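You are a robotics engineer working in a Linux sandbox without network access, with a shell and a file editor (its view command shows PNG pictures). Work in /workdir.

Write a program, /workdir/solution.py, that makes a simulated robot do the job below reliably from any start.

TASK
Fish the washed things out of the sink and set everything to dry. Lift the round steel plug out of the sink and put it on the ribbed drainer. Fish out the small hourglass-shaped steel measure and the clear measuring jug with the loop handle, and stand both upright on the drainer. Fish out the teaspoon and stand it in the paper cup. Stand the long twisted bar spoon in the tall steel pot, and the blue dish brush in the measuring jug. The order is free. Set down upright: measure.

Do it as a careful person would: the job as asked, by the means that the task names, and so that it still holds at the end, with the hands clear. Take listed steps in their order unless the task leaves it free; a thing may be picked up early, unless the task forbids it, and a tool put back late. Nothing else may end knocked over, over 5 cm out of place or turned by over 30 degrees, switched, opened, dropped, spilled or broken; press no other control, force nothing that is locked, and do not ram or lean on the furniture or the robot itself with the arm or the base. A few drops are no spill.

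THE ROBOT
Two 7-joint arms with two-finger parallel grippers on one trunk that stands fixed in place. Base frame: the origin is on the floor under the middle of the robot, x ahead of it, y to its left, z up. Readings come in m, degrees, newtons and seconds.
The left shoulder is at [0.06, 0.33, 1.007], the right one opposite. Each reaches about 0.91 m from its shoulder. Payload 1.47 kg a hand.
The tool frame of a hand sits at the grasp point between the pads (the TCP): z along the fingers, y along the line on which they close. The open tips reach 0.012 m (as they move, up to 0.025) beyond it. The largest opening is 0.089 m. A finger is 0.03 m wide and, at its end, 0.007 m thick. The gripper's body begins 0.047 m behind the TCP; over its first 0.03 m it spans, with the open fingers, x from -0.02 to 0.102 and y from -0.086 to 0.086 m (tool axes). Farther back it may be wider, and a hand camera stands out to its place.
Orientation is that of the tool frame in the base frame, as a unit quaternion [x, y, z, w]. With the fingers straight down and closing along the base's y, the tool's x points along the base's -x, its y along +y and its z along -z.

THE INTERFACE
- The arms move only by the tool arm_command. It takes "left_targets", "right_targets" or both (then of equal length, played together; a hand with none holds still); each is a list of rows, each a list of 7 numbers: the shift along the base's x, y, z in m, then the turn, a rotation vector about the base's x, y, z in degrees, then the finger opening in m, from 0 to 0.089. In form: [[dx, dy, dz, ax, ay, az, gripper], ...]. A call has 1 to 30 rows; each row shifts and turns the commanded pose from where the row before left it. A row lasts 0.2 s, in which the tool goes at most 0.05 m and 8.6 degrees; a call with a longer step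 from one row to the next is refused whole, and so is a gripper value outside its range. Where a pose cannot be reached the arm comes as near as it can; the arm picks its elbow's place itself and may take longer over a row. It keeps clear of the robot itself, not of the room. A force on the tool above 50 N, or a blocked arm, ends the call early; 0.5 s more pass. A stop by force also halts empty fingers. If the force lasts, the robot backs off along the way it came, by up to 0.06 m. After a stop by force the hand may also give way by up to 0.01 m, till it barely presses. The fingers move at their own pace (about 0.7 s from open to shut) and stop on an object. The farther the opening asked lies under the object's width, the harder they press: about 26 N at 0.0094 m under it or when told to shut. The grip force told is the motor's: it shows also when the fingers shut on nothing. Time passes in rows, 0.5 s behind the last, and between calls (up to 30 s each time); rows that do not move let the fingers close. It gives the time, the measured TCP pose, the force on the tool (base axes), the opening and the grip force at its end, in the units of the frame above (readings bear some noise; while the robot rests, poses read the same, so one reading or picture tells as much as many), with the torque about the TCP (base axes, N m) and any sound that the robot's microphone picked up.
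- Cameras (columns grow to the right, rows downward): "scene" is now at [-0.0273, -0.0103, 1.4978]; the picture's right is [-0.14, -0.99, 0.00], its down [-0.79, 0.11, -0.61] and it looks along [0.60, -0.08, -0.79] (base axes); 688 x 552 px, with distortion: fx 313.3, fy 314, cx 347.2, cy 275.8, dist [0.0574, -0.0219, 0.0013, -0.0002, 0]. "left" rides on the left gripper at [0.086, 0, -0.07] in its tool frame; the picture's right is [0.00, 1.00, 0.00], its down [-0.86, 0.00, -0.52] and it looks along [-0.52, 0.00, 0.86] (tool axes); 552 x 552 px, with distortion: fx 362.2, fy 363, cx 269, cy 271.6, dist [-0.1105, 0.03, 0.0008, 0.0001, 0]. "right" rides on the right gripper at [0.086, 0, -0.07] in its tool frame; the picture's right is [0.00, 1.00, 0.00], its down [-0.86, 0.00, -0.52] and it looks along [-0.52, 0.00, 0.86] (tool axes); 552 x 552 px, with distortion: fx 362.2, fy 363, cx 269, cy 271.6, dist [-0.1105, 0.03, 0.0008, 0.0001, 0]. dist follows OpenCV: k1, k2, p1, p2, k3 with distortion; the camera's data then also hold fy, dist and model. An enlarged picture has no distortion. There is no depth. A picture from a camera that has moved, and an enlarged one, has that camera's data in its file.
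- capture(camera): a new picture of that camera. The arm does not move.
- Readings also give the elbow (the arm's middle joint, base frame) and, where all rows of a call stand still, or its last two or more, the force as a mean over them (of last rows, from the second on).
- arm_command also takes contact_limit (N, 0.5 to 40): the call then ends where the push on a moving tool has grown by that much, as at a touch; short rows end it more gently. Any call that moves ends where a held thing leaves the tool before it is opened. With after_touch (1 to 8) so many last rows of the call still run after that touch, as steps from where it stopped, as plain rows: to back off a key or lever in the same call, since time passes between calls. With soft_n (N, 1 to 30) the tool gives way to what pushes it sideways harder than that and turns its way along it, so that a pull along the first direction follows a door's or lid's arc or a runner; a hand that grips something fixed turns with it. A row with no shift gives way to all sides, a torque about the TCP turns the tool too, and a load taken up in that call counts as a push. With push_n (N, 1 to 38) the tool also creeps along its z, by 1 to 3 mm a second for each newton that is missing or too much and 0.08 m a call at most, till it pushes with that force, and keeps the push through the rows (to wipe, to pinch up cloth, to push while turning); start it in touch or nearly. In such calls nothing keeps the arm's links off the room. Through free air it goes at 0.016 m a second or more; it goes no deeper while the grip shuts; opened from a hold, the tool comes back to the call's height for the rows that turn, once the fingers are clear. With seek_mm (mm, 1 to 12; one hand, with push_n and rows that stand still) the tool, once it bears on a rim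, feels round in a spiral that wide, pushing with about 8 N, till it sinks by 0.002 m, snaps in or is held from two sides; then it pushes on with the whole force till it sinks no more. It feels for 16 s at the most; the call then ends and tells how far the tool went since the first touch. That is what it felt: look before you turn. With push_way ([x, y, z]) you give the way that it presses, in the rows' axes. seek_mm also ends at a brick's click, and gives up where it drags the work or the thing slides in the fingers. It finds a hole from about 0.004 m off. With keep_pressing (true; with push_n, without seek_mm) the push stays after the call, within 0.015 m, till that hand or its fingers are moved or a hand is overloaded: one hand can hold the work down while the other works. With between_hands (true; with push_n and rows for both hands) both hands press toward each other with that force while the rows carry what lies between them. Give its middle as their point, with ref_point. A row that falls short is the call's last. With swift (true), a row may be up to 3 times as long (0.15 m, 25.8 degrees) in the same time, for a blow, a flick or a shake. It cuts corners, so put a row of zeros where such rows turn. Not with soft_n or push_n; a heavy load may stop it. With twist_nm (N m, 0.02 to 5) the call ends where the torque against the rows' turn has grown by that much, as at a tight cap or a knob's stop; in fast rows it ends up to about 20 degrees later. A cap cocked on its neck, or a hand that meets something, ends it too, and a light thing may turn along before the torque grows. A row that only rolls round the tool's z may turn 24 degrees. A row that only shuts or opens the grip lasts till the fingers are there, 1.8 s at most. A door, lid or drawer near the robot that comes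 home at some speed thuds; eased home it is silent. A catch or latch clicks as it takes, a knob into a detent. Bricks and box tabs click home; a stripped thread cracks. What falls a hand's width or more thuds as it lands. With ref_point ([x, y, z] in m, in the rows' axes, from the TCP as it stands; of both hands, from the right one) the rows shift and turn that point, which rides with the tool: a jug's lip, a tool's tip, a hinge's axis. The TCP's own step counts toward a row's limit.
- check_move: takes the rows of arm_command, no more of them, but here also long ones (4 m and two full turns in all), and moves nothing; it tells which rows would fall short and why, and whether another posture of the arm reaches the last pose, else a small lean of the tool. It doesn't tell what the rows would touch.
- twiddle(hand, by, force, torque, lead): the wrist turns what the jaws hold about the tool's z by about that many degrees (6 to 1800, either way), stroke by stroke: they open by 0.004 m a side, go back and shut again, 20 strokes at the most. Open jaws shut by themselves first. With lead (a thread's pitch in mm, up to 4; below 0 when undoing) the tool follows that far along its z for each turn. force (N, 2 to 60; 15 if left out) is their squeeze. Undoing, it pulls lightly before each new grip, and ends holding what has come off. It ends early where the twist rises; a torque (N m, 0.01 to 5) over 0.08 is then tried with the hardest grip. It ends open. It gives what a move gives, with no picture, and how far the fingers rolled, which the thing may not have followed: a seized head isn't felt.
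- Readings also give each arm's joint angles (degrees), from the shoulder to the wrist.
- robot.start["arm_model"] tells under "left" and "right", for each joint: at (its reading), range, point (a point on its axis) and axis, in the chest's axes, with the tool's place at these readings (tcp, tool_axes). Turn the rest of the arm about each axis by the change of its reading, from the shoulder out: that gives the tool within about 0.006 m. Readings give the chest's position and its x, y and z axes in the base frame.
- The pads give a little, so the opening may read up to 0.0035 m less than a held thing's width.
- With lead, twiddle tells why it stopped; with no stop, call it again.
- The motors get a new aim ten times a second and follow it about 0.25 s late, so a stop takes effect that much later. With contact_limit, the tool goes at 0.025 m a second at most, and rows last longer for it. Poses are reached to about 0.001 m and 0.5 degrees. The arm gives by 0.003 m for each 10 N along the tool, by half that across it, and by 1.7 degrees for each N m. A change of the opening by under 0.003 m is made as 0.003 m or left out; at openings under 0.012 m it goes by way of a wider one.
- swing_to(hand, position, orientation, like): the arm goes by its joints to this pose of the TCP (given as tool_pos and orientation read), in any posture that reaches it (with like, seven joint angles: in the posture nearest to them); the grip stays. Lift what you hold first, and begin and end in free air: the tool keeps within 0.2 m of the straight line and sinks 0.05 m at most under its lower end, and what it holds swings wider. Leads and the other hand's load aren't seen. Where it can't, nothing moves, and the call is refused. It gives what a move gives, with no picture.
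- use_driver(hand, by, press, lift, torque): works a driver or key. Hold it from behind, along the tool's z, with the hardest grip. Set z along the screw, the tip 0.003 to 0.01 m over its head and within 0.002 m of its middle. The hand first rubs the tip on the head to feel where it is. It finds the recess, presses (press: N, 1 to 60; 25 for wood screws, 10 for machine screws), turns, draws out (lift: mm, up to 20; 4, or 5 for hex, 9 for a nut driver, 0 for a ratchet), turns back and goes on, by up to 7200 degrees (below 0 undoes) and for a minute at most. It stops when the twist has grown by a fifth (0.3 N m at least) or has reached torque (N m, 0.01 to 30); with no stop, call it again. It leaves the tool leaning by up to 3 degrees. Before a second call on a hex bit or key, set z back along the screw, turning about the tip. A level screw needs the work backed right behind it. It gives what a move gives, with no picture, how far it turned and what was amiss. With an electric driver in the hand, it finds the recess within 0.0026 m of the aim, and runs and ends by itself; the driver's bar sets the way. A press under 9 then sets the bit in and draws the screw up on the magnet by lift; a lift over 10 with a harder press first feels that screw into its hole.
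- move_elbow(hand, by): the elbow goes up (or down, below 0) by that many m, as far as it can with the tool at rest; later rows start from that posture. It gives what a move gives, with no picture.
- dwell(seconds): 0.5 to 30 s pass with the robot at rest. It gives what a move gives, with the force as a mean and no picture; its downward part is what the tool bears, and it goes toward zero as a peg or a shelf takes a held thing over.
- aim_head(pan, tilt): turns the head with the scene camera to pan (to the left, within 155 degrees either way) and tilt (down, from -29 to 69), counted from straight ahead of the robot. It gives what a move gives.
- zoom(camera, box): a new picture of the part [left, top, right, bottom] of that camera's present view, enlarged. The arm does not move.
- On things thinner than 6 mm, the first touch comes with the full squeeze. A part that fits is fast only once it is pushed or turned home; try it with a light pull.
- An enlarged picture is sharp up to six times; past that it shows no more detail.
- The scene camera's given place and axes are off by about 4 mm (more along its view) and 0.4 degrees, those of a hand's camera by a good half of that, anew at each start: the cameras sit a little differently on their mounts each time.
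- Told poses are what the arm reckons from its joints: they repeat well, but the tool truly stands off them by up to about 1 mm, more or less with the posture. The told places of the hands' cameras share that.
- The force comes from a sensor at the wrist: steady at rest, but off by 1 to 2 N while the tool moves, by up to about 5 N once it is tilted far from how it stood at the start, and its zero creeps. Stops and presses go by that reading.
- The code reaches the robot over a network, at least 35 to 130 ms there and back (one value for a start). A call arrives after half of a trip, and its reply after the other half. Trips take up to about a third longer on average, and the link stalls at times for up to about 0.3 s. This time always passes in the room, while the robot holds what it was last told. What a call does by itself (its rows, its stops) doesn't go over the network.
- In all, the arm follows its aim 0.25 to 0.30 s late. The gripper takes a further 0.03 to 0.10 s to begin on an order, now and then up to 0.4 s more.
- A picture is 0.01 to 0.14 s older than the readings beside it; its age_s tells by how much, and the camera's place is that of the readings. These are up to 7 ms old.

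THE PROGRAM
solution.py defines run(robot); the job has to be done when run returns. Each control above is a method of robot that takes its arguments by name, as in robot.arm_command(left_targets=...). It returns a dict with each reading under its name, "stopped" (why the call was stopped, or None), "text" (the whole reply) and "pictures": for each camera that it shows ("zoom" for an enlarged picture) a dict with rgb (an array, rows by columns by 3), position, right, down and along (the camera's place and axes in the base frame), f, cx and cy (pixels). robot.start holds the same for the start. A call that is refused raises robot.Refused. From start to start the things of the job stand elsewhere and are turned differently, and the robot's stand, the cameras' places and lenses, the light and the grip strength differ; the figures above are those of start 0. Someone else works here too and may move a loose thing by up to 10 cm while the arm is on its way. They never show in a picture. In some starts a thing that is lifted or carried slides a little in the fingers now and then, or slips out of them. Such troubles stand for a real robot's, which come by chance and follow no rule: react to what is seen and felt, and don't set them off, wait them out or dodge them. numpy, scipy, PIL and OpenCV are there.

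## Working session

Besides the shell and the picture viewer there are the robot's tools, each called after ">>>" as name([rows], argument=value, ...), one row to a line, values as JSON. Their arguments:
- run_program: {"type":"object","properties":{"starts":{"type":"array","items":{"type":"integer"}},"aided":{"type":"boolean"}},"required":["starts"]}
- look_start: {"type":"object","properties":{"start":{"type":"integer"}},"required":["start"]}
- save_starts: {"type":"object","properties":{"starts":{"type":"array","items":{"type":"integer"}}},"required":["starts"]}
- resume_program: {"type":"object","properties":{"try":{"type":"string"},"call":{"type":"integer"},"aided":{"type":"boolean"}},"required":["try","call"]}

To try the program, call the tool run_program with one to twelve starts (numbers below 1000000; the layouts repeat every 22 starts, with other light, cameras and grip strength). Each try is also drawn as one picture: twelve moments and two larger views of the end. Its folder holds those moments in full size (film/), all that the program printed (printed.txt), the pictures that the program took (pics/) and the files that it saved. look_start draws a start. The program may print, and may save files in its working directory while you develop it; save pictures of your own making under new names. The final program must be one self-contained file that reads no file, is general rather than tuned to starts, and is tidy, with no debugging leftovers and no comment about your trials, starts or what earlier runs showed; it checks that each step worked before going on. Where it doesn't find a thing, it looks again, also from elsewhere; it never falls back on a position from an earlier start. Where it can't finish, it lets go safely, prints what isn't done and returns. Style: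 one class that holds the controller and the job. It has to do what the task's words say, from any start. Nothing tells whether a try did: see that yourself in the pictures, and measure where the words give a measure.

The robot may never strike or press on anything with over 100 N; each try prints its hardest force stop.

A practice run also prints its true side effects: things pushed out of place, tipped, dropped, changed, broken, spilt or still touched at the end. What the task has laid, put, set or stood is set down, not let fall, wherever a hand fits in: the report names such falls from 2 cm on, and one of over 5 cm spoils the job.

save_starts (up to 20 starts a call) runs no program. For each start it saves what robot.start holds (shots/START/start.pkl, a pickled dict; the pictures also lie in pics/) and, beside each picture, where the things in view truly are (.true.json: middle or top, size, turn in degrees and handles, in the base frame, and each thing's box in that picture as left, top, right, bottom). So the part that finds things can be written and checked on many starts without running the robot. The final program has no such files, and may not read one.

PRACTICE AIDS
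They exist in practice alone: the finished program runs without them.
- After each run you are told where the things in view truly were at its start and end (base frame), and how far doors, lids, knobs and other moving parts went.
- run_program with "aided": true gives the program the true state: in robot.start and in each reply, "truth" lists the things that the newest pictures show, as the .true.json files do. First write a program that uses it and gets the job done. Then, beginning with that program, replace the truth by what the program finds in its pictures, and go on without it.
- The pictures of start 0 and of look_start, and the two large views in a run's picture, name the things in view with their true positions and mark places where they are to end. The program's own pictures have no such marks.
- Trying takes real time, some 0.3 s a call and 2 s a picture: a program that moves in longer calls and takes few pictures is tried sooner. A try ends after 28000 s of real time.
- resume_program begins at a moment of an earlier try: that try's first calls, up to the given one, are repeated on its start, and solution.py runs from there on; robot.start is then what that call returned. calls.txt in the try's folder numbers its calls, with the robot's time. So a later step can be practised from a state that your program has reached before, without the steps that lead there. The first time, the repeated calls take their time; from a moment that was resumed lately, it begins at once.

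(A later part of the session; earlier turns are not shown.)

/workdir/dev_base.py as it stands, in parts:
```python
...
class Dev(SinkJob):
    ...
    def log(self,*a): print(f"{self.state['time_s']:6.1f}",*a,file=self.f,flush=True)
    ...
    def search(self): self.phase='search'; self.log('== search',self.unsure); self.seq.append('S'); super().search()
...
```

>>> run_program(starts=[88,82,71,72,73,74,75,76,77,78,79,80], aided=true)

```text
start 88: the program ran to its end; ended at 423 s after 263 calls; force stops 0; side effects: none; picture: runs/021_start88/film.png
truly, at the start (base frame, m): plug middle [0.636, -0.403, 0.63], turned 90.0 degrees; steel sink drainer top [0.631, 0.12, 0.895], turned -90.0 degrees; spirit measure middle [0.704, -0.3, 0.661], turned 36.0 degrees; bar spoon middle [0.381, 0.057, 0.899], turned 85.0 degrees; teaspoon middle [0.523, -0.261, 0.624], turned 9.0 degrees; measuring jug middle [0.583, -0.544, 0.689], turned 86.0 degrees; dish brush middle [0.681, 0.306, 0.915], turned 169.0 degrees; jug top [0.582, -0.559, 0.621], turned 86.0 degrees; steel pot middle [0.489, -0.03, 0.96], turned 105.0 degrees; paper cup middle [0.599, -0.03, 0.951], turned 91.0 degrees
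truly, at the end (base frame, m): plug middle [0.456, 0.22, 0.908], turned -123.0 degrees; steel sink drainer top [0.631, 0.12, 0.895], turned -90.0 degrees; spirit measure middle [0.733, -0.059, 0.939], turned 30.0 degrees; bar spoon middle [0.521, -0.012, 1.025], turned -149.0 degrees; teaspoon middle [0.606, -0.017, 0.963], turned -120.0 degrees; measuring jug middle [0.558, 0.168, 0.967], turned -143.0 degrees; dish brush middle [0.592, 0.201, 1.014], turned -122.0 degrees; jug top [0.57, 0.177, 0.899], turned -143.0 degrees
truly, parts that move: steel sink hot tap head turns from 0 (shut) to 85 (open) degrees: 0 at the start, 0 to 0 on the way, 0 at the end; steel sink cold tap head turns from 0 (shut) to 85 (open) degrees: 0 at the start, 0 to 0 on the way, 0 at the end
68s !! slid jug 17 [-1  0  3] tilt 4/5
77s !! slid jug 8 [ 3 -4  1] tilt 1/1
80s !! slid jug 11 [ 9 -5 -9] tilt 0/1
338s !! setback reach teaspoon : the right arm stopped: stopped in row 6 (right hand): the held thing left the tool; the commanded pose is now the measured one
393s !! slid teaspoon 11 [0 1 3] tilt 74/74
everything is set to dry
423s S jug:er mea:er bru:el bar:el plu:er tea:sr tea:er S tea:er real 1020

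start 82: the program ran to its end; ended at 544 s after 331 calls; force stops 0; side effects: paper cup tipped; paper cup was pushed out of place; teaspoon was dropped, not set down; picture: runs/021_start82/film.png
truly, at the start (base frame, m): plug middle [0.619, -0.283, 0.63], turned -105.0 degrees; steel sink drainer top [0.631, 0.22, 0.895], turned -90.0 degrees; spirit measure middle [0.617, -0.122, 0.661], turned 46.0 degrees; bar spoon middle [0.381, 0.195, 0.899], turned -88.0 degrees; spoon pot top [0.492, 0.135, 0.899], turned -152.0 degrees; teaspoon middle [0.499, -0.326, 0.624], turned -44.0 degrees; paper cup top [0.724, 0.167, 0.9], turned -10.0 degrees; measuring jug middle [0.755, -0.373, 0.689], turned 95.0 degrees; dish brush middle [0.591, 0.388, 0.915], turned 50.0 degrees; jug top [0.756, -0.388, 0.621], turned 95.0 degrees; steel pot middle [0.492, 0.135, 0.96], turned -152.0 degrees; paper cup middle [0.724, 0.167, 0.951], turned -10.0 degrees
truly, at the end (base frame, m): plug middle [0.451, 0.263, 0.908], turned 74.0 degrees; steel sink drainer top [0.631, 0.22, 0.895], turned -90.0 degrees; spirit measure middle [0.632, 0.045, 0.939], turned 46.0 degrees; bar spoon middle [0.522, 0.116, 1.025], turned 150.0 degrees; teaspoon middle [0.816, 0.304, 0.904], turned -150.0 degrees; paper cup top [0.742, 0.18, 0.925], turned -13.0 degrees; measuring jug middle [0.769, 0.339, 0.967], turned -141.0 degrees; dish brush middle [0.812, 0.349, 1.015], turned -177.0 degrees; jug top [0.781, 0.348, 0.899], turned -141.0 degrees
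truly, parts that move: steel sink hot tap head turns from 0 (shut) to 85 (open) degrees: 0 at the start, 0 to 0 on the way, 0 at the end; spray bottle trigger turns from 0 (shut) to 20 (open) degrees: -0 at the start, -0 to -0 on the way, -0 at the end
251s !! slid jug 10 [-3  0  0] tilt 1/1
343s !! setback put teaspoon : the right arm stopped: stopped (right hand): the held thing left the tool; the commanded pose is now the measured one
416s !! setback put teaspoon : not where expected: teaspoon
455s !! setback reach teaspoon : not where expected: teaspoon
512s !! setback put teaspoon : the right arm stopped: stopped (right hand): the held thing left the tool; the commanded pose is now the measured one
530s !! MOVED cup in search [0.724, 0.167, 0.951] -10.0 0 -> [0.757, 0.229, 0.932] -13.0 83
everything is set to dry
544s S mea:er bar:el plu:er jug:sr jug:el bru:el tea:sr S tea:sr S tea:er S tea:er S real 1327

start 71: the program ran to its end; ended at 375 s after 237 calls; force stops 0; side effects: none; picture: runs/021_start71/film.png
truly, at the start (base frame, m): plug middle [0.617, -0.257, 0.63], turned 19.0 degrees; steel sink drainer top [0.631, 0.27, 0.895], turned -90.0 degrees; spirit measure middle [0.717, -0.139, 0.661], turned -149.0 degrees; bar spoon middle [0.41, 0.2, 0.899], turned 90.0 degrees; spoon pot top [0.723, 0.106, 0.899], turned 119.0 degrees; teaspoon middle [0.619, -0.094, 0.624], turned -109.0 degrees; paper cup top [0.538, 0.264, 0.9], turned -119.0 degrees; measuring jug middle [0.764, -0.28, 0.689], turned 95.0 degrees; dish brush middle [0.77, 0.372, 0.915], turned -29.0 degrees; jug top [0.765, -0.295, 0.621], turned 95.0 degrees; paper cup middle [0.538, 0.264, 0.951], turned -119.0 degrees; steel pot middle [0.723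, 0.106, 0.96], turned 119.0 degrees
truly, at the end (base frame, m): plug middle [0.481, 0.12, 0.908], turned -138.0 degrees; steel sink drainer top [0.631, 0.27, 0.895], turned -90.0 degrees; spirit measure middle [0.556, 0.119, 0.939], turned -116.0 degrees; bar spoon middle [0.753, 0.087, 1.025], turned 150.0 degrees; spoon pot top [0.723, 0.106, 0.899], turned 119.0 degrees; teaspoon middle [0.547, 0.279, 0.964], turned -123.0 degrees; paper cup top [0.538, 0.264, 0.9], turned -119.0 degrees; measuring jug middle [0.472, 0.383, 0.967], turned -119.0 degrees; dish brush middle [0.459, 0.428, 1.019], turned -61.0 degrees; jug top [0.479, 0.396, 0.899], turned -119.0 degrees
truly, parts that move: steel sink cold tap head turns from 0 (shut) to 85 (open) degrees: 0 at the start, 0 to 0 on the way, 0 at the end; steel sink hot tap head turns from 0 (shut) to 85 (open) degrees: 0 at the start, 0 to 0 on the way, 0 at the end; spray bottle trigger turns from 0 (shut) to 20 (open) degrees: -0 at the start, -0 to -0 on the way, -0 at the end
348s !! slid teaspoon 10 [0 1 0] tilt 72/74
everything is set to dry
375s S mea:er plu:er bar:el jug:sr jug:el bru:el tea:sr tea:er real 932

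start 72: the program ran to its end; ended at 340 s after 214 calls; force stops 0; side effects: none; picture: runs/021_start72/film.png
truly, at the start (base frame, m): plug middle [0.486, -0.153, 0.63], turned 90.0 degrees; steel sink drainer top [0.481, 0.37, 0.895], turned -90.0 degrees; spirit measure middle [0.521, 0.053, 0.661], turned -129.0 degrees; bar spoon middle [0.26, 0.3, 0.899], turned 90.0 degrees; spoon pot top [0.526, 0.313, 0.899], turned -101.0 degrees; teaspoon middle [0.492, -0.084, 0.624], turned -176.0 degrees; paper cup top [0.351, 0.46, 0.9], turned -140.0 degrees; measuring jug middle [0.37, -0.307, 0.689], turned -18.0 degrees; dish brush middle [0.576, 0.496, 0.915], turned -36.0 degrees; paper cup middle [0.351, 0.46, 0.951], turned -140.0 degrees; steel pot middle [0.526, 0.313, 0.96], turned -101.0 degrees
truly, at the end (base frame, m): plug middle [0.655, 0.518, 0.908], turned -150.0 degrees; steel sink drainer top [0.481, 0.37, 0.895], turned -90.0 degrees; spirit measure middle [0.655, 0.219, 0.939], turned 53.0 degrees; bar spoon middle [0.49, 0.312, 1.026], turned -4.0 degrees; teaspoon middle [0.356, 0.452, 0.961], turned 119.0 degrees; paper cup top [0.351, 0.46, 0.9], turned -140.0 degrees; measuring jug middle [0.395, 0.237, 0.967], turned -26.0 degrees; dish brush middle [0.384, 0.279, 1.018], turned -91.0 degrees; jug top [0.382, 0.244, 0.899], turned -26.0 degrees; paper cup middle [0.351, 0.46, 0.951], turned -140.0 degrees
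truly, parts that move: steel sink cold tap head turns from 0 (shut) to 85 (open) degrees: 0 at the start, 0 to 0 on the way, 0 at the end; steel sink hot tap head turns from 0 (shut) to 85 (open) degrees: 0 at the start, 0 to 0 on the way, 0 at the end
everything is set to dry
340s S jug:el mea:el plu:el bru:el bar:er tea:sr tea:el real 821

start 73: the program ran to its end; ended at 330 s after 214 calls; force stops 0; side effects: none; picture: runs/021_start73/film.png
truly, at the start (base frame, m): plug middle [0.528, -0.191, 0.63], turned -124.0 degrees; steel sink drainer top [0.531, 0.32, 0.895], turned -90.0 degrees; spirit measure middle [0.381, 0.023, 0.661], turned 73.0 degrees; bar spoon middle [0.31, 0.25, 0.899], turned 90.0 degrees; teaspoon middle [0.331, -0.222, 0.624], turned -128.0 degrees; paper cup top [0.572, 0.196, 0.9], turned -27.0 degrees; measuring jug middle [0.627, -0.349, 0.689], turned -159.0 degrees; dish brush middle [0.599, 0.452, 0.915], turned 100.0 degrees; jug top [0.641, -0.344, 0.621], turned -159.0 degrees; steel pot middle [0.41, 0.197, 0.96], turned 149.0 degrees; paper cup middle [0.572, 0.196, 0.951], turned -27.0 degrees; steel sink hot tap head middle [0.796, -0.113, 1.073], turned to 0.0 degrees (shut 0.0, open 85.0)
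truly, at the end (base frame, m): plug middle [0.453, 0.446, 0.908], turned 87.0 degrees; steel sink drainer top [0.531, 0.32, 0.895], turned -90.0 degrees; spirit measure middle [0.58, 0.371, 0.939], turned -137.0 degrees; bar spoon middle [0.43, 0.167, 1.026], turned 124.0 degrees; teaspoon middle [0.578, 0.207, 0.963], turned -120.0 degrees; paper cup top [0.572, 0.196, 0.9], turned -27.0 degrees; measuring jug middle [0.392, 0.337, 0.967], turned -39.0 degrees; dish brush middle [0.354, 0.37, 1.015], turned -51.0 degrees; jug top [0.381, 0.346, 0.899], turned -39.0 degrees
truly, parts that move: steel sink hot tap head turns from 0 (shut) to 85 (open) degrees: 0 at the start, 0 to 0 on the way, 0 at the end; steel sink cold tap head turns from 0 (shut) to 85 (open) degrees: 0 at the start, 0 to 0 on the way, 0 at the end; spray bottle trigger turns from 0 (shut) to 20 (open) degrees: -0 at the start, -0 to -0 on the way, -0 at the end
121s !! MOVED bar spoon in reach bar spoon [0.31, 0.25, 0.899] 90.0 0 -> [0.354, 0.235, 0.899] 80.0 0
121s !! setback reach bar spoon : not where expected: bar spoon
everything is set to dry
330s S plu:el tea:er bar:er S bar:er jug:er bru:el mea:el real 781

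start 74: the program ran to its end; ended at 391 s after 257 calls; force stops 0; side effects: none; picture: runs/021_start74/film.png
truly, at the start (base frame, m): plug middle [0.654, -0.199, 0.63], turned 20.0 degrees; steel sink drainer top [0.631, 0.32, 0.895], turned -90.0 degrees; spirit measure middle [0.61, -0.062, 0.661], turned -67.0 degrees; bar spoon middle [0.517, 0.141, 0.899], turned 7.0 degrees; spoon pot top [0.746, 0.125, 0.899], turned -69.0 degrees; teaspoon middle [0.487, -0.2, 0.624], turned 40.0 degrees; paper cup top [0.603, 0.315, 0.9], turned 157.0 degrees; measuring jug middle [0.485, -0.367, 0.689], turned -167.0 degrees; dish brush middle [0.45, 0.359, 0.915], turned -98.0 degrees; jug top [0.499, -0.364, 0.621], turned -167.0 degrees; paper cup middle [0.603, 0.315, 0.951], turned 157.0 degrees; steel pot middle [0.746, 0.125, 0.96], turned -69.0 degrees
truly, at the end (base frame, m): plug middle [0.48, 0.444, 0.908], turned -15.0 degrees; steel sink drainer top [0.631, 0.32, 0.895], turned -90.0 degrees; spirit measure middle [0.605, 0.496, 0.939], turned 101.0 degrees; bar spoon middle [0.716, 0.145, 1.027], turned -34.0 degrees; spoon pot top [0.746, 0.125, 0.899], turned -69.0 degrees; teaspoon middle [0.617, 0.316, 0.963], turned 180.0 degrees; paper cup top [0.603, 0.315, 0.9], turned 157.0 degrees; measuring jug middle [0.785, 0.432, 0.967], turned -72.0 degrees; dish brush middle [0.815, 0.426, 1.02], turned 151.0 degrees; jug top [0.781, 0.446, 0.899], turned -72.0 degrees
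truly, parts that move: steel sink hot tap head turns from 0 (shut) to 85 (open) degrees: 0 at the start, 0 to 0 on the way, 0 at the end; spray bottle trigger turns from 0 (shut) to 20 (open) degrees: -0 at the start, -0 to -0 on the way, -0 at the end
52s !! slid jug 12 [2 1 0] tilt 0/0
121s !! slid brush 12 [-1 -1 -4] tilt 67/70
126s !! slid brush 12 [ 3  2 -9] tilt 63/68
143s !! slid brush 15 [-6  3  2] tilt 70/76
237s !! slid bar spoon 18 [-4  3  2] tilt 95/95
317s !! MOVED teaspoon in reach teaspoon [0.434, 0.245, 0.902] -91.0 0 -> [0.399, 0.199, 0.902] -91.0 9
317s !! MOVED teaspoon in reach teaspoon [0.399, 0.199, 0.902] -91.0 9 -> [0.389, 0.182, 0.902] -93.0 5
317s !! setback reach teaspoon : not where expected: teaspoon
everything is set to dry
391s S jug:el mea:el bru:el plu:el bar:er tea:sr tea:el S tea:el real 984

start 75: the program ran to its end; ended at 356 s after 221 calls; force stops 0; side effects: none; picture: runs/021_start75/film.png
truly, at the start (base frame, m): plug middle [0.498, -0.456, 0.63], turned -11.0 degrees; steel sink drainer top [0.481, 0.07, 0.895], turned -90.0 degrees; spirit measure middle [0.656, -0.398, 0.661], turned -139.0 degrees; bar spoon middle [0.315, -0.075, 0.9], turned -46.0 degrees; teaspoon middle [0.327, -0.27, 0.624], turned 171.0 degrees; paper cup top [0.524, 0.031, 0.9], turned -153.0 degrees; measuring jug middle [0.423, -0.633, 0.689], turned -160.0 degrees; dish brush middle [0.393, 0.178, 0.915], turned 88.0 degrees; jug top [0.437, -0.628, 0.621], turned -160.0 degrees; paper cup middle [0.524, 0.031, 0.951], turned -153.0 degrees; steel pot middle [0.5, -0.121, 0.96], turned -162.0 degrees
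truly, at the end (base frame, m): plug middle [0.305, 0.221, 0.908], turned -130.0 degrees; steel sink drainer top [0.481, 0.07, 0.895], turned -90.0 degrees; spirit measure middle [0.659, -0.08, 0.939], turned -49.0 degrees; bar spoon middle [0.482, -0.089, 1.025], turned -62.0 degrees; spoon pot top [0.5, -0.121, 0.899], turned -162.0 degrees; teaspoon middle [0.532, 0.037, 0.961], turned -152.0 degrees; measuring jug middle [0.597, 0.195, 0.967], turned -9.0 degrees; dish brush middle [0.601, 0.225, 1.017], turned -119.0 degrees; jug top [0.582, 0.197, 0.899], turned -9.0 degrees
truly, parts that move: steel sink hot tap head turns from 0 (shut) to 85 (open) degrees: 0 at the start, 0 to 0 on the way, 0 at the end; steel sink cold tap head turns from 0 (shut) to 85 (open) degrees: 0 at the start, 0 to 0 on the way, 0 at the end; spray bottle trigger turns from 0 (shut) to 20 (open) degrees: -0 at the start, -0 to -0 on the way, -0 at the end
142s !! MOVED plug in reach plug [0.498, -0.456, 0.63] -11.0 0 -> [0.431, -0.468, 0.63] -12.0 0
147s !! setback reach plug : the grip missed the plug
everything is set to dry
356s S jug:er mea:er plu:er S plu:er tea:er bru:el bar:er real 837

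start 76: the program ran to its end; ended at 345 s after 223 calls; force stops 0; side effects: none; picture: runs/021_start76/film.png
truly, at the start (base frame, m): plug middle [0.657, -0.19, 0.63], turned 126.0 degrees; steel sink drainer top [0.631, 0.32, 0.895], turned -90.0 degrees; spirit measure middle [0.775, -0.024, 0.661], turned 0.0 degrees; bar spoon middle [0.478, 0.172, 0.9], turned 148.0 degrees; spoon pot top [0.683, 0.215, 0.899], turned 166.0 degrees; teaspoon middle [0.508, -0.062, 0.624], turned -45.0 degrees; paper cup top [0.528, 0.521, 0.9], turned 165.0 degrees; measuring jug middle [0.486, -0.268, 0.689], turned 96.0 degrees; dish brush middle [0.736, 0.467, 0.915], turned -5.0 degrees; jug top [0.488, -0.283, 0.621], turned 96.0 degrees; steel pot middle [0.683, 0.215, 0.96], turned 166.0 degrees
truly, at the end (base frame, m): plug middle [0.781, 0.396, 0.908], turned 155.0 degrees; steel sink drainer top [0.631, 0.32, 0.895], turned -90.0 degrees; spirit measure middle [0.467, 0.181, 0.939], turned 34.0 degrees; bar spoon middle [0.713, 0.235, 1.025], turned -150.0 degrees; spoon pot top [0.683, 0.215, 0.899], turned 166.0 degrees; teaspoon middle [0.525, 0.53, 0.961], turned -61.0 degrees; paper cup top [0.528, 0.521, 0.9], turned 165.0 degrees; measuring jug middle [0.498, 0.33, 0.967], turned 127.0 degrees; dish brush middle [0.528, 0.283, 1.008], turned 121.0 degrees; jug top [0.507, 0.318, 0.899], turned 127.0 degrees
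truly, parts that move: steel sink hot tap head turns from 0 (shut) to 85 (open) degrees: 0 at the start, 0 to 0 on the way, 0 at the end
321s !! MOVED measure in put teaspoon [0.453, 0.165, 0.939] 30.0 0 -> [0.467, 0.181, 0.939] 34.0 0
everything is set to dry
344s S jug:el bru:el plu:el bar:el mea:er tea:sr tea:el real 836

start 77: the program ran to its end; ended at 444 s after 270 calls; force stops 0; side effects: none; picture: runs/021_start77/film.png
truly, at the start (base frame, m): plug middle [0.68, -0.146, 0.63], turned 64.0 degrees; steel sink drainer top [0.681, 0.37, 0.895], turned -90.0 degrees; spirit measure middle [0.625, 0.04, 0.661], turned -146.0 degrees; bar spoon middle [0.46, 0.3, 0.899], turned 90.0 degrees; spoon pot top [0.634, 0.182, 0.899], turned 1.0 degrees; teaspoon middle [0.563, -0.185, 0.624], turned 86.0 degrees; paper cup top [0.533, 0.247, 0.9], turned -90.0 degrees; measuring jug middle [0.673, -0.339, 0.689], turned -178.0 degrees; dish brush middle [0.726, 0.41, 0.915], turned -60.0 degrees; jug top [0.688, -0.338, 0.621], turned -178.0 degrees; paper cup middle [0.533, 0.247, 0.951], turned -90.0 degrees; steel pot middle [0.634, 0.182, 0.96], turned 1.0 degrees
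truly, at the end (base frame, m): plug middle [0.53, 0.419, 0.908], turned -85.0 degrees; steel sink drainer top [0.681, 0.37, 0.895], turned -90.0 degrees; spirit measure middle [0.528, 0.545, 0.939], turned 34.0 degrees; bar spoon middle [0.627, 0.145, 1.027], turned 88.0 degrees; teaspoon middle [0.537, 0.258, 0.962], turned -120.0 degrees; paper cup top [0.533, 0.247, 0.9], turned -90.0 degrees; measuring jug middle [0.617, 0.345, 0.967], turned 178.0 degrees; dish brush middle [0.666, 0.343, 1.012], turned 180.0 degrees; jug top [0.632, 0.345, 0.899], turned 178.0 degrees
truly, parts that move: steel sink hot tap head turns from 0 (shut) to 85 (open) degrees: 0 at the start, 0 to 0 on the way, 0 at the end
88s !! slid bar spoon 9 [ 3  1 -4] tilt 90/90
224s !! setback reach teaspoon : not where expected: teaspoon
everything is set to dry
444s S mea:el bar:er plu:el tea:sr tea:er S tea:er jug:sr jug:el bru:el real 1100

start 78: the program ran to its end; ended at 378 s after 235 calls; force stops 0; side effects: none; picture: runs/021_start78/film.png
truly, at the start (base frame, m): plug middle [0.586, -0.203, 0.63], turned 90.0 degrees; steel sink drainer top [0.581, 0.32, 0.895], turned -90.0 degrees; spirit measure middle [0.674, -0.131, 0.661], turned -120.0 degrees; bar spoon middle [0.456, 0.294, 0.899], turned 3.0 degrees; teaspoon middle [0.46, -0.305, 0.624], turned -95.0 degrees; paper cup top [0.56, 0.175, 0.9], turned 21.0 degrees; measuring jug middle [0.61, -0.354, 0.689], turned 116.0 degrees; dish brush middle [0.427, 0.445, 0.915], turned 133.0 degrees; jug top [0.616, -0.367, 0.621], turned 116.0 degrees; paper cup middle [0.56, 0.175, 0.951], turned 21.0 degrees; steel pot middle [0.694, 0.252, 0.96], turned 32.0 degrees
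truly, at the end (base frame, m): plug middle [0.726, 0.448, 0.908], turned 149.0 degrees; steel sink drainer top [0.581, 0.32, 0.895], turned -90.0 degrees; spirit measure middle [0.382, 0.145, 0.939], turned -60.0 degrees; bar spoon middle [0.658, 0.254, 1.027], turned -3.0 degrees; teaspoon middle [0.566, 0.186, 0.963], turned -122.0 degrees; paper cup top [0.56, 0.175, 0.9], turned 21.0 degrees; measuring jug middle [0.429, 0.258, 0.967], turned -99.0 degrees; dish brush middle [0.461, 0.267, 1.007], turned 154.0 degrees; jug top [0.431, 0.272, 0.899], turned -99.0 degrees
truly, parts that move: steel sink hot tap head turns from 0 (shut) to 85 (open) degrees: 0 at the start, 0 to 0 on the way, 0 at the end
87s !! MOVED jug in reach plug [0.61, -0.354, 0.689] 116.0 0 -> [0.663, -0.356, 0.689] 115.0 0
87s !! setback reach plug : not where expected: jug
280s !! slid jug 15 [-1 -6  2] tilt 8/2
307s !! slid jug 18 [3 0 0] tilt 7/7
everything is set to dry
378s S mea:er plu:el S plu:el tea:er bar:er jug:er bru:el real 1006

start 79: the program ran to its end; ended at 445 s after 265 calls; force stops 0; side effects: none; picture: runs/021_start79/film.png
truly, at the start (base frame, m): plug middle [0.486, -0.303, 0.63], turned 90.0 degrees; steel sink drainer top [0.481, 0.22, 0.895], turned -90.0 degrees; spirit measure middle [0.38, -0.201, 0.661], turned 6.0 degrees; bar spoon middle [0.297, 0.186, 0.899], turned 113.0 degrees; teaspoon middle [0.292, -0.393, 0.624], turned 66.0 degrees; measuring jug middle [0.478, -0.461, 0.689], turned -66.0 degrees; dish brush middle [0.401, 0.386, 0.915], turned 5.0 degrees; paper cup middle [0.497, 0.22, 0.951], turned 82.0 degrees; steel pot middle [0.506, 0.075, 0.96], turned 77.0 degrees; steel sink hot tap head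 middle [0.746, -0.213, 1.073], turned to 0.0 degrees (shut 0.0, open 85.0)
truly, at the end (base frame, m): plug middle [0.354, 0.244, 0.908], turned 150.0 degrees; steel sink drainer top [0.481, 0.22, 0.895], turned -90.0 degrees; spirit measure middle [0.657, 0.371, 0.939], turned -120.0 degrees; bar spoon middle [0.538, 0.059, 1.025], turned 150.0 degrees; teaspoon middle [0.502, 0.228, 0.961], turned -121.0 degrees; paper cup top [0.497, 0.22, 0.9], turned 82.0 degrees; measuring jug middle [0.635, 0.133, 0.967], turned 67.0 degrees; dish brush middle [0.594, 0.115, 1.009], turned 25.0 degrees; jug top [0.629, 0.12, 0.899], turned 67.0 degrees
truly, parts that move: steel sink hot tap head turns from 0 (shut) to 85 (open) degrees: 0 at the start, 0 to 0 on the way, 0 at the end; steel sink cold tap head turns from 0 (shut) to 85 (open) degrees: 0 at the start, 0 to 0 on the way, 0 at the end; spray bottle trigger turns from 0 (shut) to 20 (open) degrees: -0 at the start, -0 to -0 on the way, -0 at the end
59s !! slid jug 8 [ 3 -1  1] tilt 0/1
167s !! MOVED brush in reach brush [0.401, 0.386, 0.915] 5.0 0 -> [0.428, 0.314, 0.915] 1.0 1
167s !! setback reach brush : not where expected: brush
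263s !! setback reach teaspoon : the right arm stopped: stopped in row 6 (right hand): the held thing left the tool; the commanded pose is now the measured one
everything is set to dry
445s S jug:er mea:el plu:er bru:el S bar:el tea:sr S bru:el tea:sr tea:er real 1148

start 80: the program ran to its end; ended at 437 s after 280 calls; force stops 0; side effects: none; picture: runs/021_start80/film.png
truly, at the start (base frame, m): plug middle [0.636, -0.203, 0.63], turned 90.0 degrees; steel sink drainer top [0.631, 0.32, 0.895], turned -90.0 degrees; spirit measure middle [0.722, -0.12, 0.661], turned 84.0 degrees; bar spoon middle [0.41, 0.25, 0.899], turned 90.0 degrees; spoon pot top [0.62, 0.12, 0.899], turned -62.0 degrees; teaspoon middle [0.697, -0.023, 0.624], turned -169.0 degrees; paper cup top [0.497, 0.328, 0.9], turned -145.0 degrees; measuring jug middle [0.536, -0.335, 0.689], turned 13.0 degrees; dish brush middle [0.7, 0.278, 0.915], turned 9.0 degrees; jug top [0.522, -0.338, 0.621], turned 13.0 degrees; paper cup middle [0.497, 0.328, 0.951], turned -145.0 degrees; steel pot middle [0.62, 0.12, 0.96], turned -62.0 degrees
truly, at the end (base frame, m): plug middle [0.48, 0.168, 0.908], turned 148.0 degrees; steel sink drainer top [0.631, 0.32, 0.895], turned -90.0 degrees; spirit measure middle [0.81, 0.146, 0.939], turned 84.0 degrees; bar spoon middle [0.651, 0.101, 1.025], turned 150.0 degrees; spoon pot top [0.62, 0.12, 0.899], turned -62.0 degrees; teaspoon middle [0.504, 0.343, 0.964], turned -122.0 degrees; paper cup top [0.497, 0.328, 0.9], turned -145.0 degrees; measuring jug middle [0.664, 0.448, 0.967], turned 159.0 degrees; dish brush middle [0.711, 0.428, 1.003], turned 157.0 degrees; jug top [0.678, 0.443, 0.899], turned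 159.0 degrees
truly, parts that move: steel sink hot tap head turns from 0 (shut) to 85 (open) degrees: 0 at the start, 0 to 0 on the way, 0 at the end; spray bottle trigger turns from 0 (shut) to 20 (open) degrees: -0 at the start, -0 to -0 on the way, -0 at the end
51s !! slid jug 10 [ 2  3 -3] tilt 1/1
113s !! MOVED plug in reach plug [0.636, -0.203, 0.63] 90.0 0 -> [0.655, -0.27, 0.63] 89.0 0
113s !! setback reach plug : not where expected: plug
221s !! setback put brush : not where expected: brush
353s !! setback put teaspoon : not where expected: teaspoon
everything is set to dry
437s S jug:el mea:el plu:er S plu:er bru:el S bar:el tea:sr S tea:er real 1050
```

```bash
cd /workdir; awk '$1>310' runs/021_start82/log.txt | cut -c1-230
```

```text
 319.3     swing left 12.2s to [0.283 0.486 1.329]
 325.2     swing right 3.9s to [ 0.503 -0.331  0.732]
 325.2     pic 59 right
 325.2     pic 60 scene
 325.2       follow teaspoon  n2 s 0.89 shift 1.9 err [-2  1  0] tilt 0/0 was [0 0 0] tilt 0/0
 327.8     pic 61 right
 327.8     pic 62 scene
 327.8       follow teaspoon  n2 s 0.76 shift 0.3 err [-2  1  0] tilt 0/0 was [-2  1  0] tilt 0/0
 332.4     stop arm_command stopped in row 9 (right hand): the force on the tool changed by as much as was asked; the commanded pose now lies on the row's line, as far along as the tool got None [[0.1, 0.0, 0.4], [-0.7, 0.1, 0.3]]
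 332.4    short [ 0.8 -0.3  0.3] w 0.0319
 332.4    reached [ 0.8 -0.3  0.3] tool tilt 15
 333.8    width teaspoon 0.0072 28.2
 335.6 == put teaspoon
 342.6 !! setback put teaspoon : the right arm stopped: stopped (right hand): the held thing left the tool; the commanded pose is now the measured one
 342.6    tools [array([0.283, 0.486, 1.328]), array([ 0.526, -0.322,  0.704])] [0.0399, 0.0] None
 344.1    width teaspoon 0.0 22.5
 347.0 == search {'teaspoon'}
 350.5     swing right 3.5s to [ 0.284 -0.486  1.328]
 350.5     pic 63 scene
 356.5     swing right 3.4s to [ 0.617 -0.221  1.013]
 356.5     pic 64 right
 358.1     swing right 1.6s to [ 0.596 -0.419  1.006]
 358.1     pic 65 right
 361.0     swing right 2.9s to [ 0.284 -0.486  1.328]
 361.0     pic 66 scene
 364.4     swing left 1.8s to [0.508 0.323 1.265]
 364.4     pic 67 left
 366.3     swing left 1.9s to [0.508 0.117 1.267]
 366.3     pic 68 left
 366.3       sight teaspoon 0.617 3 1.09
 366.3       standing teaspoon n3 s 0.47 err [200 494 339] tilt 59/18
 366.3       sight teaspoon 0.895 3 0.66
 366.3    locate teaspoon [0 0 0] tilt 0/18  
 366.3 == plan teaspoon stopover right 11.0 9s real 896
 381.1     swing left 14.8s to [0.283 0.487 1.328]
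 386.4     swing right 3.9s to [ 0.498 -0.316  0.733]
 386.4     pic 69 right
 386.4     pic 70 scene
 386.4       follow teaspoon  n2 s 0.86 shift 0.9 err [0 0 0] tilt 0/18 was [0 0 0] tilt 0/18
 388.9     pic 71 right
 388.9     pic 72 scene
 388.9       follow teaspoon  n2 s 0.67 shift 0.9 err [-1  0  0] tilt 0/18 was [0 0 0] tilt 0/18
 393.3     stop arm_command stopped in row 8 (right hand): the force on the tool changed by as much as was asked; the commanded pose now lies on the row's line, as far along as the tool got None [[0.0, -0.1, 0.4], [-0.7, 0.0, 0.5]
 393.3    short [0.7 0.3 0.2] w 0.0315
 393.3    reached [0.7 0.3 0.2] tool tilt 15
 394.7    width teaspoon 0.0076 27.2
 396.5 == put teaspoon
 405.4     swing right 8.9s to [ 0.626 -0.186  0.706]
 405.4     pic 73 right
 405.4     pic 74 scene
 405.4    width teaspoon 0.0023 24.2
 412.3     stop arm_command stopped in row 9 (right hand): the force on the tool changed by as much as was asked; the commanded pose now lies on the row's line, as far along as the tool got None [[0.3, -0.2, 0.4], [-0.7, 0.2, 0.3]
 412.3    short [0.4 0.  0.7] w 0.0023
 415.9     pic 75 right
 415.9     pic 76 scene
 415.9       follow teaspoon  n2 s 0.81 shift 29.0 err [ 0 -1  0] tilt 0/18 was [ -7 -13   0] tilt 0/18
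 415.9 !! setback put teaspoon : not where expected: teaspoon
 415.9    tools [array([0.283, 0.486, 1.328]), array([ 0.642, -0.194,  0.73 ])] [0.0885, 0.0258] None
 420.7 == search {'teaspoon'}
 425.4     swing right 4.7s to [ 0.284 -0.486  1.328]
 425.4     pic 77 scene
 430.7     swing right 2.7s to [ 0.616 -0.219  1.012]
 430.7     pic 78 right
 432.4     swing right 1.7s to [ 0.595 -0.417  1.005]
 432.4     pic 79 right
 435.2     swing right 2.8s to [ 0.283 -0.486  1.328]
 435.2     pic 80 scene
 437.1     swing left 1.9s to [0.508 0.323 1.266]
 437.1     pic 81 left
 438.9     swing left 1.8s to [0.508 0.117 1.266]
 438.9     pic 82 left
 438.9       sight teaspoon 0.617 3 1.02
 438.9       standing teaspoon n3 s 0.47 err [ 38 371 335] tilt 109/18
 438.9       sight teaspoon 0.895 3 0.65
 438.9    locate teaspoon [-1  0  0] tilt 0/18  
 438.9 == plan teaspoon end right 5.9 1s real 1082
 445.7     swing left 6.8s to [0.282 0.487 1.328]
 452.7     swing right 4.8s to [ 0.606 -0.177  0.732]
 452.7     pic 83 right
 452.7     pic 84 scene
 452.7       follow teaspoon  n2 s 0.52 shift 3.2 err [-4  1  0] tilt 0/18 was [-1  0  0] tilt 0/18
 455.3     pic 85 right
 455.3     pic 86 scene
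 455.3       follow teaspoon  n2 s 0.48 shift 8.1 err [ 4 -1  0] tilt 0/18 was [-4  1  0] tilt 0/18
 455.3 !! setback reach teaspoon : not where expected: teaspoon
 455.3    tools [array([0.283, 0.486, 1.328]), array([ 0.618, -0.178,  0.679])] [0.0885, 0.0319] None
 462.0 == search {'teaspoon'}
 467.1     swing right 5.1s to [ 0.284 -0.486  1.328]
 467.1     pic 87 scene
 472.4     swing right 2.9s to [ 0.616 -0.219  1.012]
 472.4     pic 88 right
 474.0     swing right 1.6s to [ 0.595 -0.417  1.004]
 474.0     pic 89 right
 476.2     swing right 2.2s to [ 0.283 -0.486  1.328]
 476.2     pic 90 scene
 478.1     swing left 1.9s to [0.508 0.324 1.266]
 478.1     pic 91 left
 480.0     swing left 1.9s to [0.508 0.117 1.266]
 480.0     pic 92 left
 480.0       sight teaspoon 0.617 3 1.06
 480.0       standing teaspoon n3 s 0.44 err [ 38 377 334] tilt 117/18
 480.0       sight teaspoon 0.895 3 0.66
 480.0    locate teaspoon [-1  0  0] tilt 0/18  
 480.0 == plan teaspoon end right 5.9 1s real 1182
 487.8     swing left 7.8s to [0.283 0.486 1.328]
 493.4     swing right 4.2s to [ 0.606 -0.176  0.732]
 493.4     pic 93 right
 493.4     pic 94 scene
 493.4       follow teaspoon  n2 s 0.55 shift 0.7 err [-1  1  0] tilt 0/18 was [-1  0  0] tilt 0/18
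 495.3     pic 95 right
 495.3     pic 96 scene
 495.3       follow teaspoon  n2 s 0.46 shift 2.6 err [1 0 0] tilt 0/18 was [-1  1  0] tilt 0/18
 499.9     stop arm_command stopped in row 8 (right hand): the force on the tool changed by as much as was asked; the commanded pose now lies on the row's line, as far along as the tool got None [[0.2, 0.2, 0.2], [-0.5, 0.3, 0.4]]
 499.9    short [-0.7 -0.   0.5] w 0.0315
 499.9    reached [-0.7 -0.   0.5] tool tilt 15
 501.3    width teaspoon 0.0084 28.1
 503.2 == put teaspoon
 511.6 !! setback put teaspoon : the right arm stopped: stopped (right hand): the held thing left the tool; the commanded pose is now the measured one
 511.6    tools [array([0.284, 0.486, 1.328]), array([0.732, 0.158, 1.173])] [0.0885, 0.0] None
 513.1    width teaspoon 0.0 22.5
 514.0 == search {'teaspoon'}
 517.9     swing right 3.9s to [ 0.283 -0.486  1.327]
 517.9     pic 97 scene
 523.2     swing right 2.7s to [ 0.616 -0.219  1.012]
 523.2     pic 98 right
 524.9     swing right 1.7s to [ 0.595 -0.417  1.005]
 524.9     pic 99 right
 527.1     swing right 2.2s to [ 0.283 -0.486  1.328]
 527.1     pic 100 scene
 529.8     swing left 2.7s to [0.508 0.324 1.266]
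 529.8 !! MOVED cup in search [0.724, 0.167, 0.951] -10.0 0 -> [0.757, 0.229, 0.932] -13.0 83
 529.8     pic 101 left
 531.5     swing left 1.7s to [0.508 0.118 1.267]
 531.5     pic 102 left
 531.5       follow cup  n3 s 0.19 shift 14.1 err [-48 -66  19] tilt 0/83 was [-34 -62  19] tilt 0/83
 531.5       sight cup 0.895 3 0.38
 531.5       sight teaspoon 0.617 3 0.47
 531.5       standing teaspoon n3 s 0.86 err [ -89 -149   68] tilt 76/17
 531.5       sight teaspoon 0.895 3 0.86
 531.5    locate teaspoon [ -89 -149   68] tilt 76/17 settled 
 538.3     swing left 6.8s to [0.283 0.487 1.329]
 538.3     pic 103 scene
 540.2     swing left 1.9s to [0.508 0.323 1.266]
 540.2     pic 104 left
 540.2       follow jug  n2 s 0.85 shift 1.3 err [-1  0  0] tilt 0/0 was [-1 -1  0] tilt 0/0
 540.2       follow measure  n2 s 1.17 shift 0.5 err [-1 -1  0] tilt 0/0 was [-1 -1  0] tilt 0/0
 540.2       follow plug  n2 s 1.30 shift 2.4 err [-1  0  0] tilt 0/0 was [1 1 0] tilt 0/0
 540.2       standing bar spoon n2 s 0.94 err [ 0 -3  1] tilt 108/62
 540.2       standing brush n2 s 1.18 err [-3  0  1] tilt 63/62
 540.2       standing teaspoon n2 s 1.02 err [ -83 -155   58] tilt 69/17
 544.3     swing left 4.1s to [0.283 0.486 1.328]
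 544.3 S mea:er bar:el plu:er jug:sr jug:el bru:el tea:sr S tea:sr S tea:er S tea:er S real 1327
```

View /workdir/runs/021_start82/film.png

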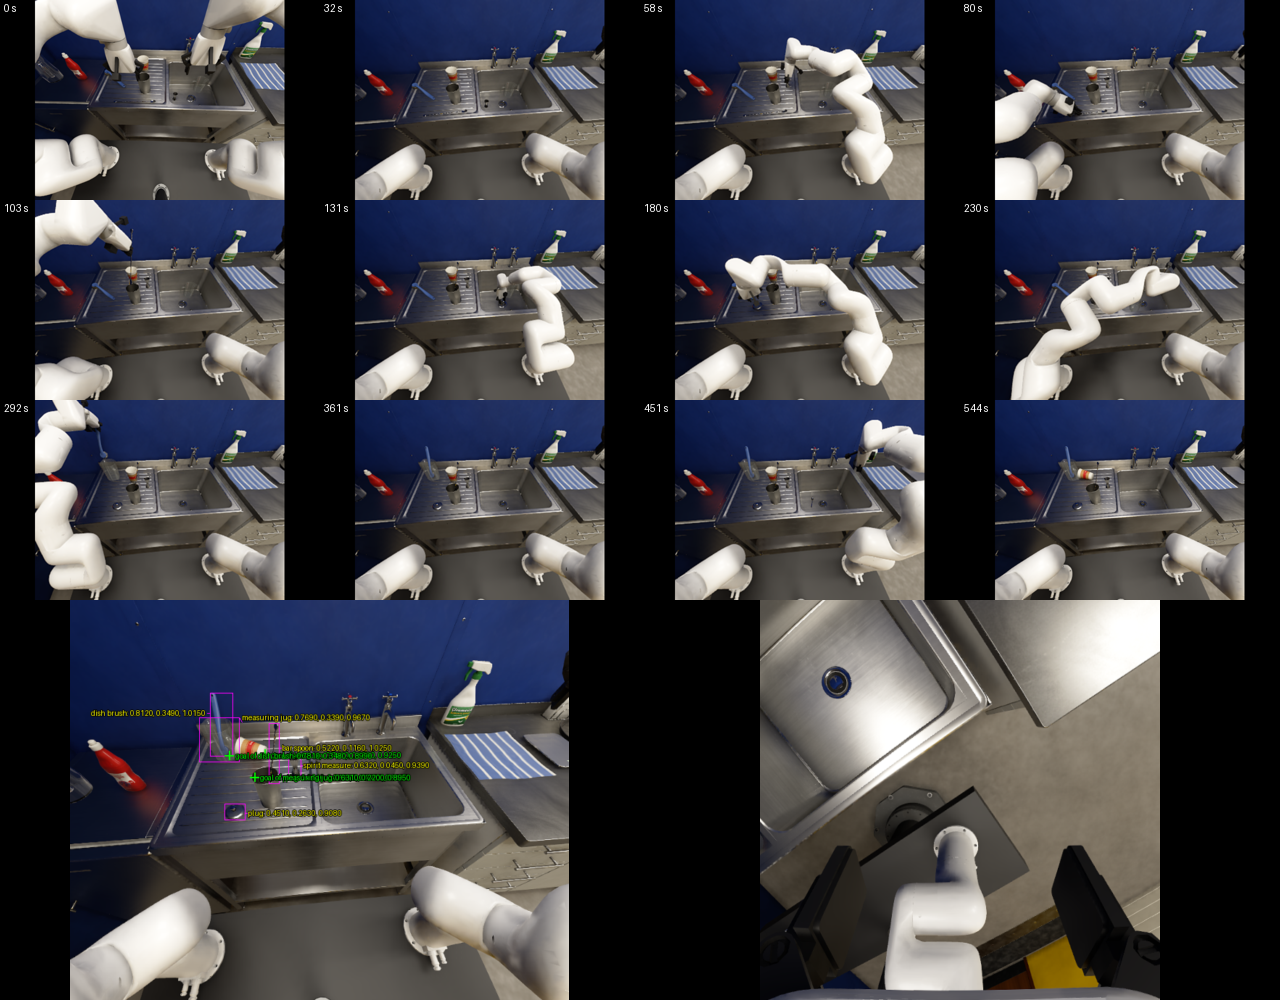

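```bash
cd /workdir && cat > /tmp/q.py <<'E'
import sys,re,glob,os
for f in sorted(glob.glob('/workdir/runs/01[57]*/log.txt')+glob.glob('/workdir/runs/02*/log.txt')):
    L=open(f).read().split('\n'); r=os.path.dirname(f); out=[]; t0=0; w0=0
    for k,l in enumerate(L):
        if ' width ' in l and k and ('reached' in L[k-1] or 'reached' in L[k-2] or 'reached' in L[k-3]): t0=float(l.split()[0]); w0=l.split()[-2]
        if 'setback' in l and 'left the tool' in l:
            nm=l.split('setback')[1].split(':')[0].split()[1:]; h=0 if 'left arm' in l else 1
            z=re.findall(r'array\(\[([^\]]*)\]',L[k+1])[h].split(',')[2] if 'tools' in L[k+1] else '?'
            out.append(f"OUT {nm[0][:4]} +{float(l.split()[0])-t0:.1f}s z{z.strip()} w{w0}")
        m=re.search(r'follow (.*) held n\d s ([\d.]+) shift ([\d.]+) err \[([^\]]*)\] tilt (\d+)/(\d+) was \[([^\]]*)\] tilt (\d+)/(\d+)',l)
        if m:
            was=[int(x) for x in m.group(7).split()]; d=sum(x*x for x in was)**.5; a=int(m.group(8))-int(m.group(9))
            if (d>4.5 or abs(a)>4) and not (out and out[-1].startswith(m.group(1)[:4]+str(t0))): out.append(f"{m.group(1)[:4]}{t0} {was} {a}d")
    print(r[-11:],' | '.join(re.sub(r'^([a-z ]{3,4})[\d.]+',r'\1',o) if not o.startswith('OUT') else o for o in out))
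E
python /tmp/q.py
```

```text
015_start19 teas [4, 2, -3] 1d
015_start20 jug [-7, 4, 0] 0d | OUT bar +1.6s z0.965 w0.0044
015_start21 
017_start23 brus [-6, -2, 0] -4d
017_start25 jug [-7, 2, 1] -5d | OUT meas +7.0s z0.888 w0.0423 | OUT plug +4.2s z1.173 w0.0207 | brus [0, 5, -2] -4d | bar  [-6, -1, 4] -8d | OUT teas +1.9s z0.694 w0.0083 | OUT teas +13.5s z1.075 w0.0083
017_start27 OUT teas +3.7s z0.701 w0.0073
017_start29 teas [-1, 0, -5] -1d
017_start39 jug [-6, -1, 0] 0d | teas [3, -1, -1] -33d | teas [1, -1, -1] -27d
017_start40 meas [0, 6, -4] -10d | OUT teas +1.7s z0.692 w0.008
020_start59 jug [-3, -8, -1] -1d
020_start60 meas [-2, 1, 0] -5d | jug [-2, -2, 7] -1d | teas [0, 5, 2] -5d | OUT teas +20.5s z1.089 w0.0088
020_start61 jug [-11, -4, 0] -4d | plug [1, 0, 1] -5d | brus [0, -5, 3] -4d
020_start62 teas [-1, 3, -8] -4d
020_start63 brus [-6, -8, 5] -9d | OUT teas +1.3s z0.675 w0.0084 | teas [4, 3, 5] -6d | OUT teas +1.2s z0.67 w0.0084
020_start64 jug [-7, 2, 0] -1d | brus [5, 1, 7] -5d | brus [-3, -8, -3] -1d | teas [1, -3, 4] 0d
020_start65 
020_start66 jug [-6, -7, -1] -1d
020_start67 plug [2, 9, 2] -12d | OUT teas +11.4s z0.69 w0.0085
020_start68 
020_start69 OUT bar +4.3s z1.05 w0.0041 | plug [1, 2, 9] -5d | teas [-2, -1, -1] -9d | OUT teas +1.4s z0.68 w0.0085 | OUT teas +1.6s z0.691 w0.0041
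020_start70 
021_start71 brus [2, -4, 7] -6d | teas [-3, -4, -3] -6d
021_start72 bar  [4, -1, 2] -1d
021_start73 jug [-6, -2, 0] -1d
021_start74 jug [-9, 5, 1] 0d | brus [-3, 3, 4] -4d | bar  [-4, -3, 4] -5d
021_start75 jug [-8, 1, -2] 0d
021_start76 jug [-6, 6, 0] -1d
021_start77 bar  [4, 1, -5] 0d | teas [0, -1, -6] -1d
021_start78 jug [-5, -8, 0] -2d
021_start79 jug [-2, -8, -1] -1d | OUT teas +1.8s z0.696 w0.0063 | teas [0, -1, 0] -7d
021_start80 jug [1, -5, -1] -1d
021_start82 jug [-5, -8, 1] -1d | OUT teas +8.8s z0.704 w0.0072 | OUT teas +10.3s z1.173 w0.0084
021_start88 jug [-10, -7, -1] -4d | OUT teas +1.7s z0.695 w0.0083 | teas [-2, -4, -1] -5d
```

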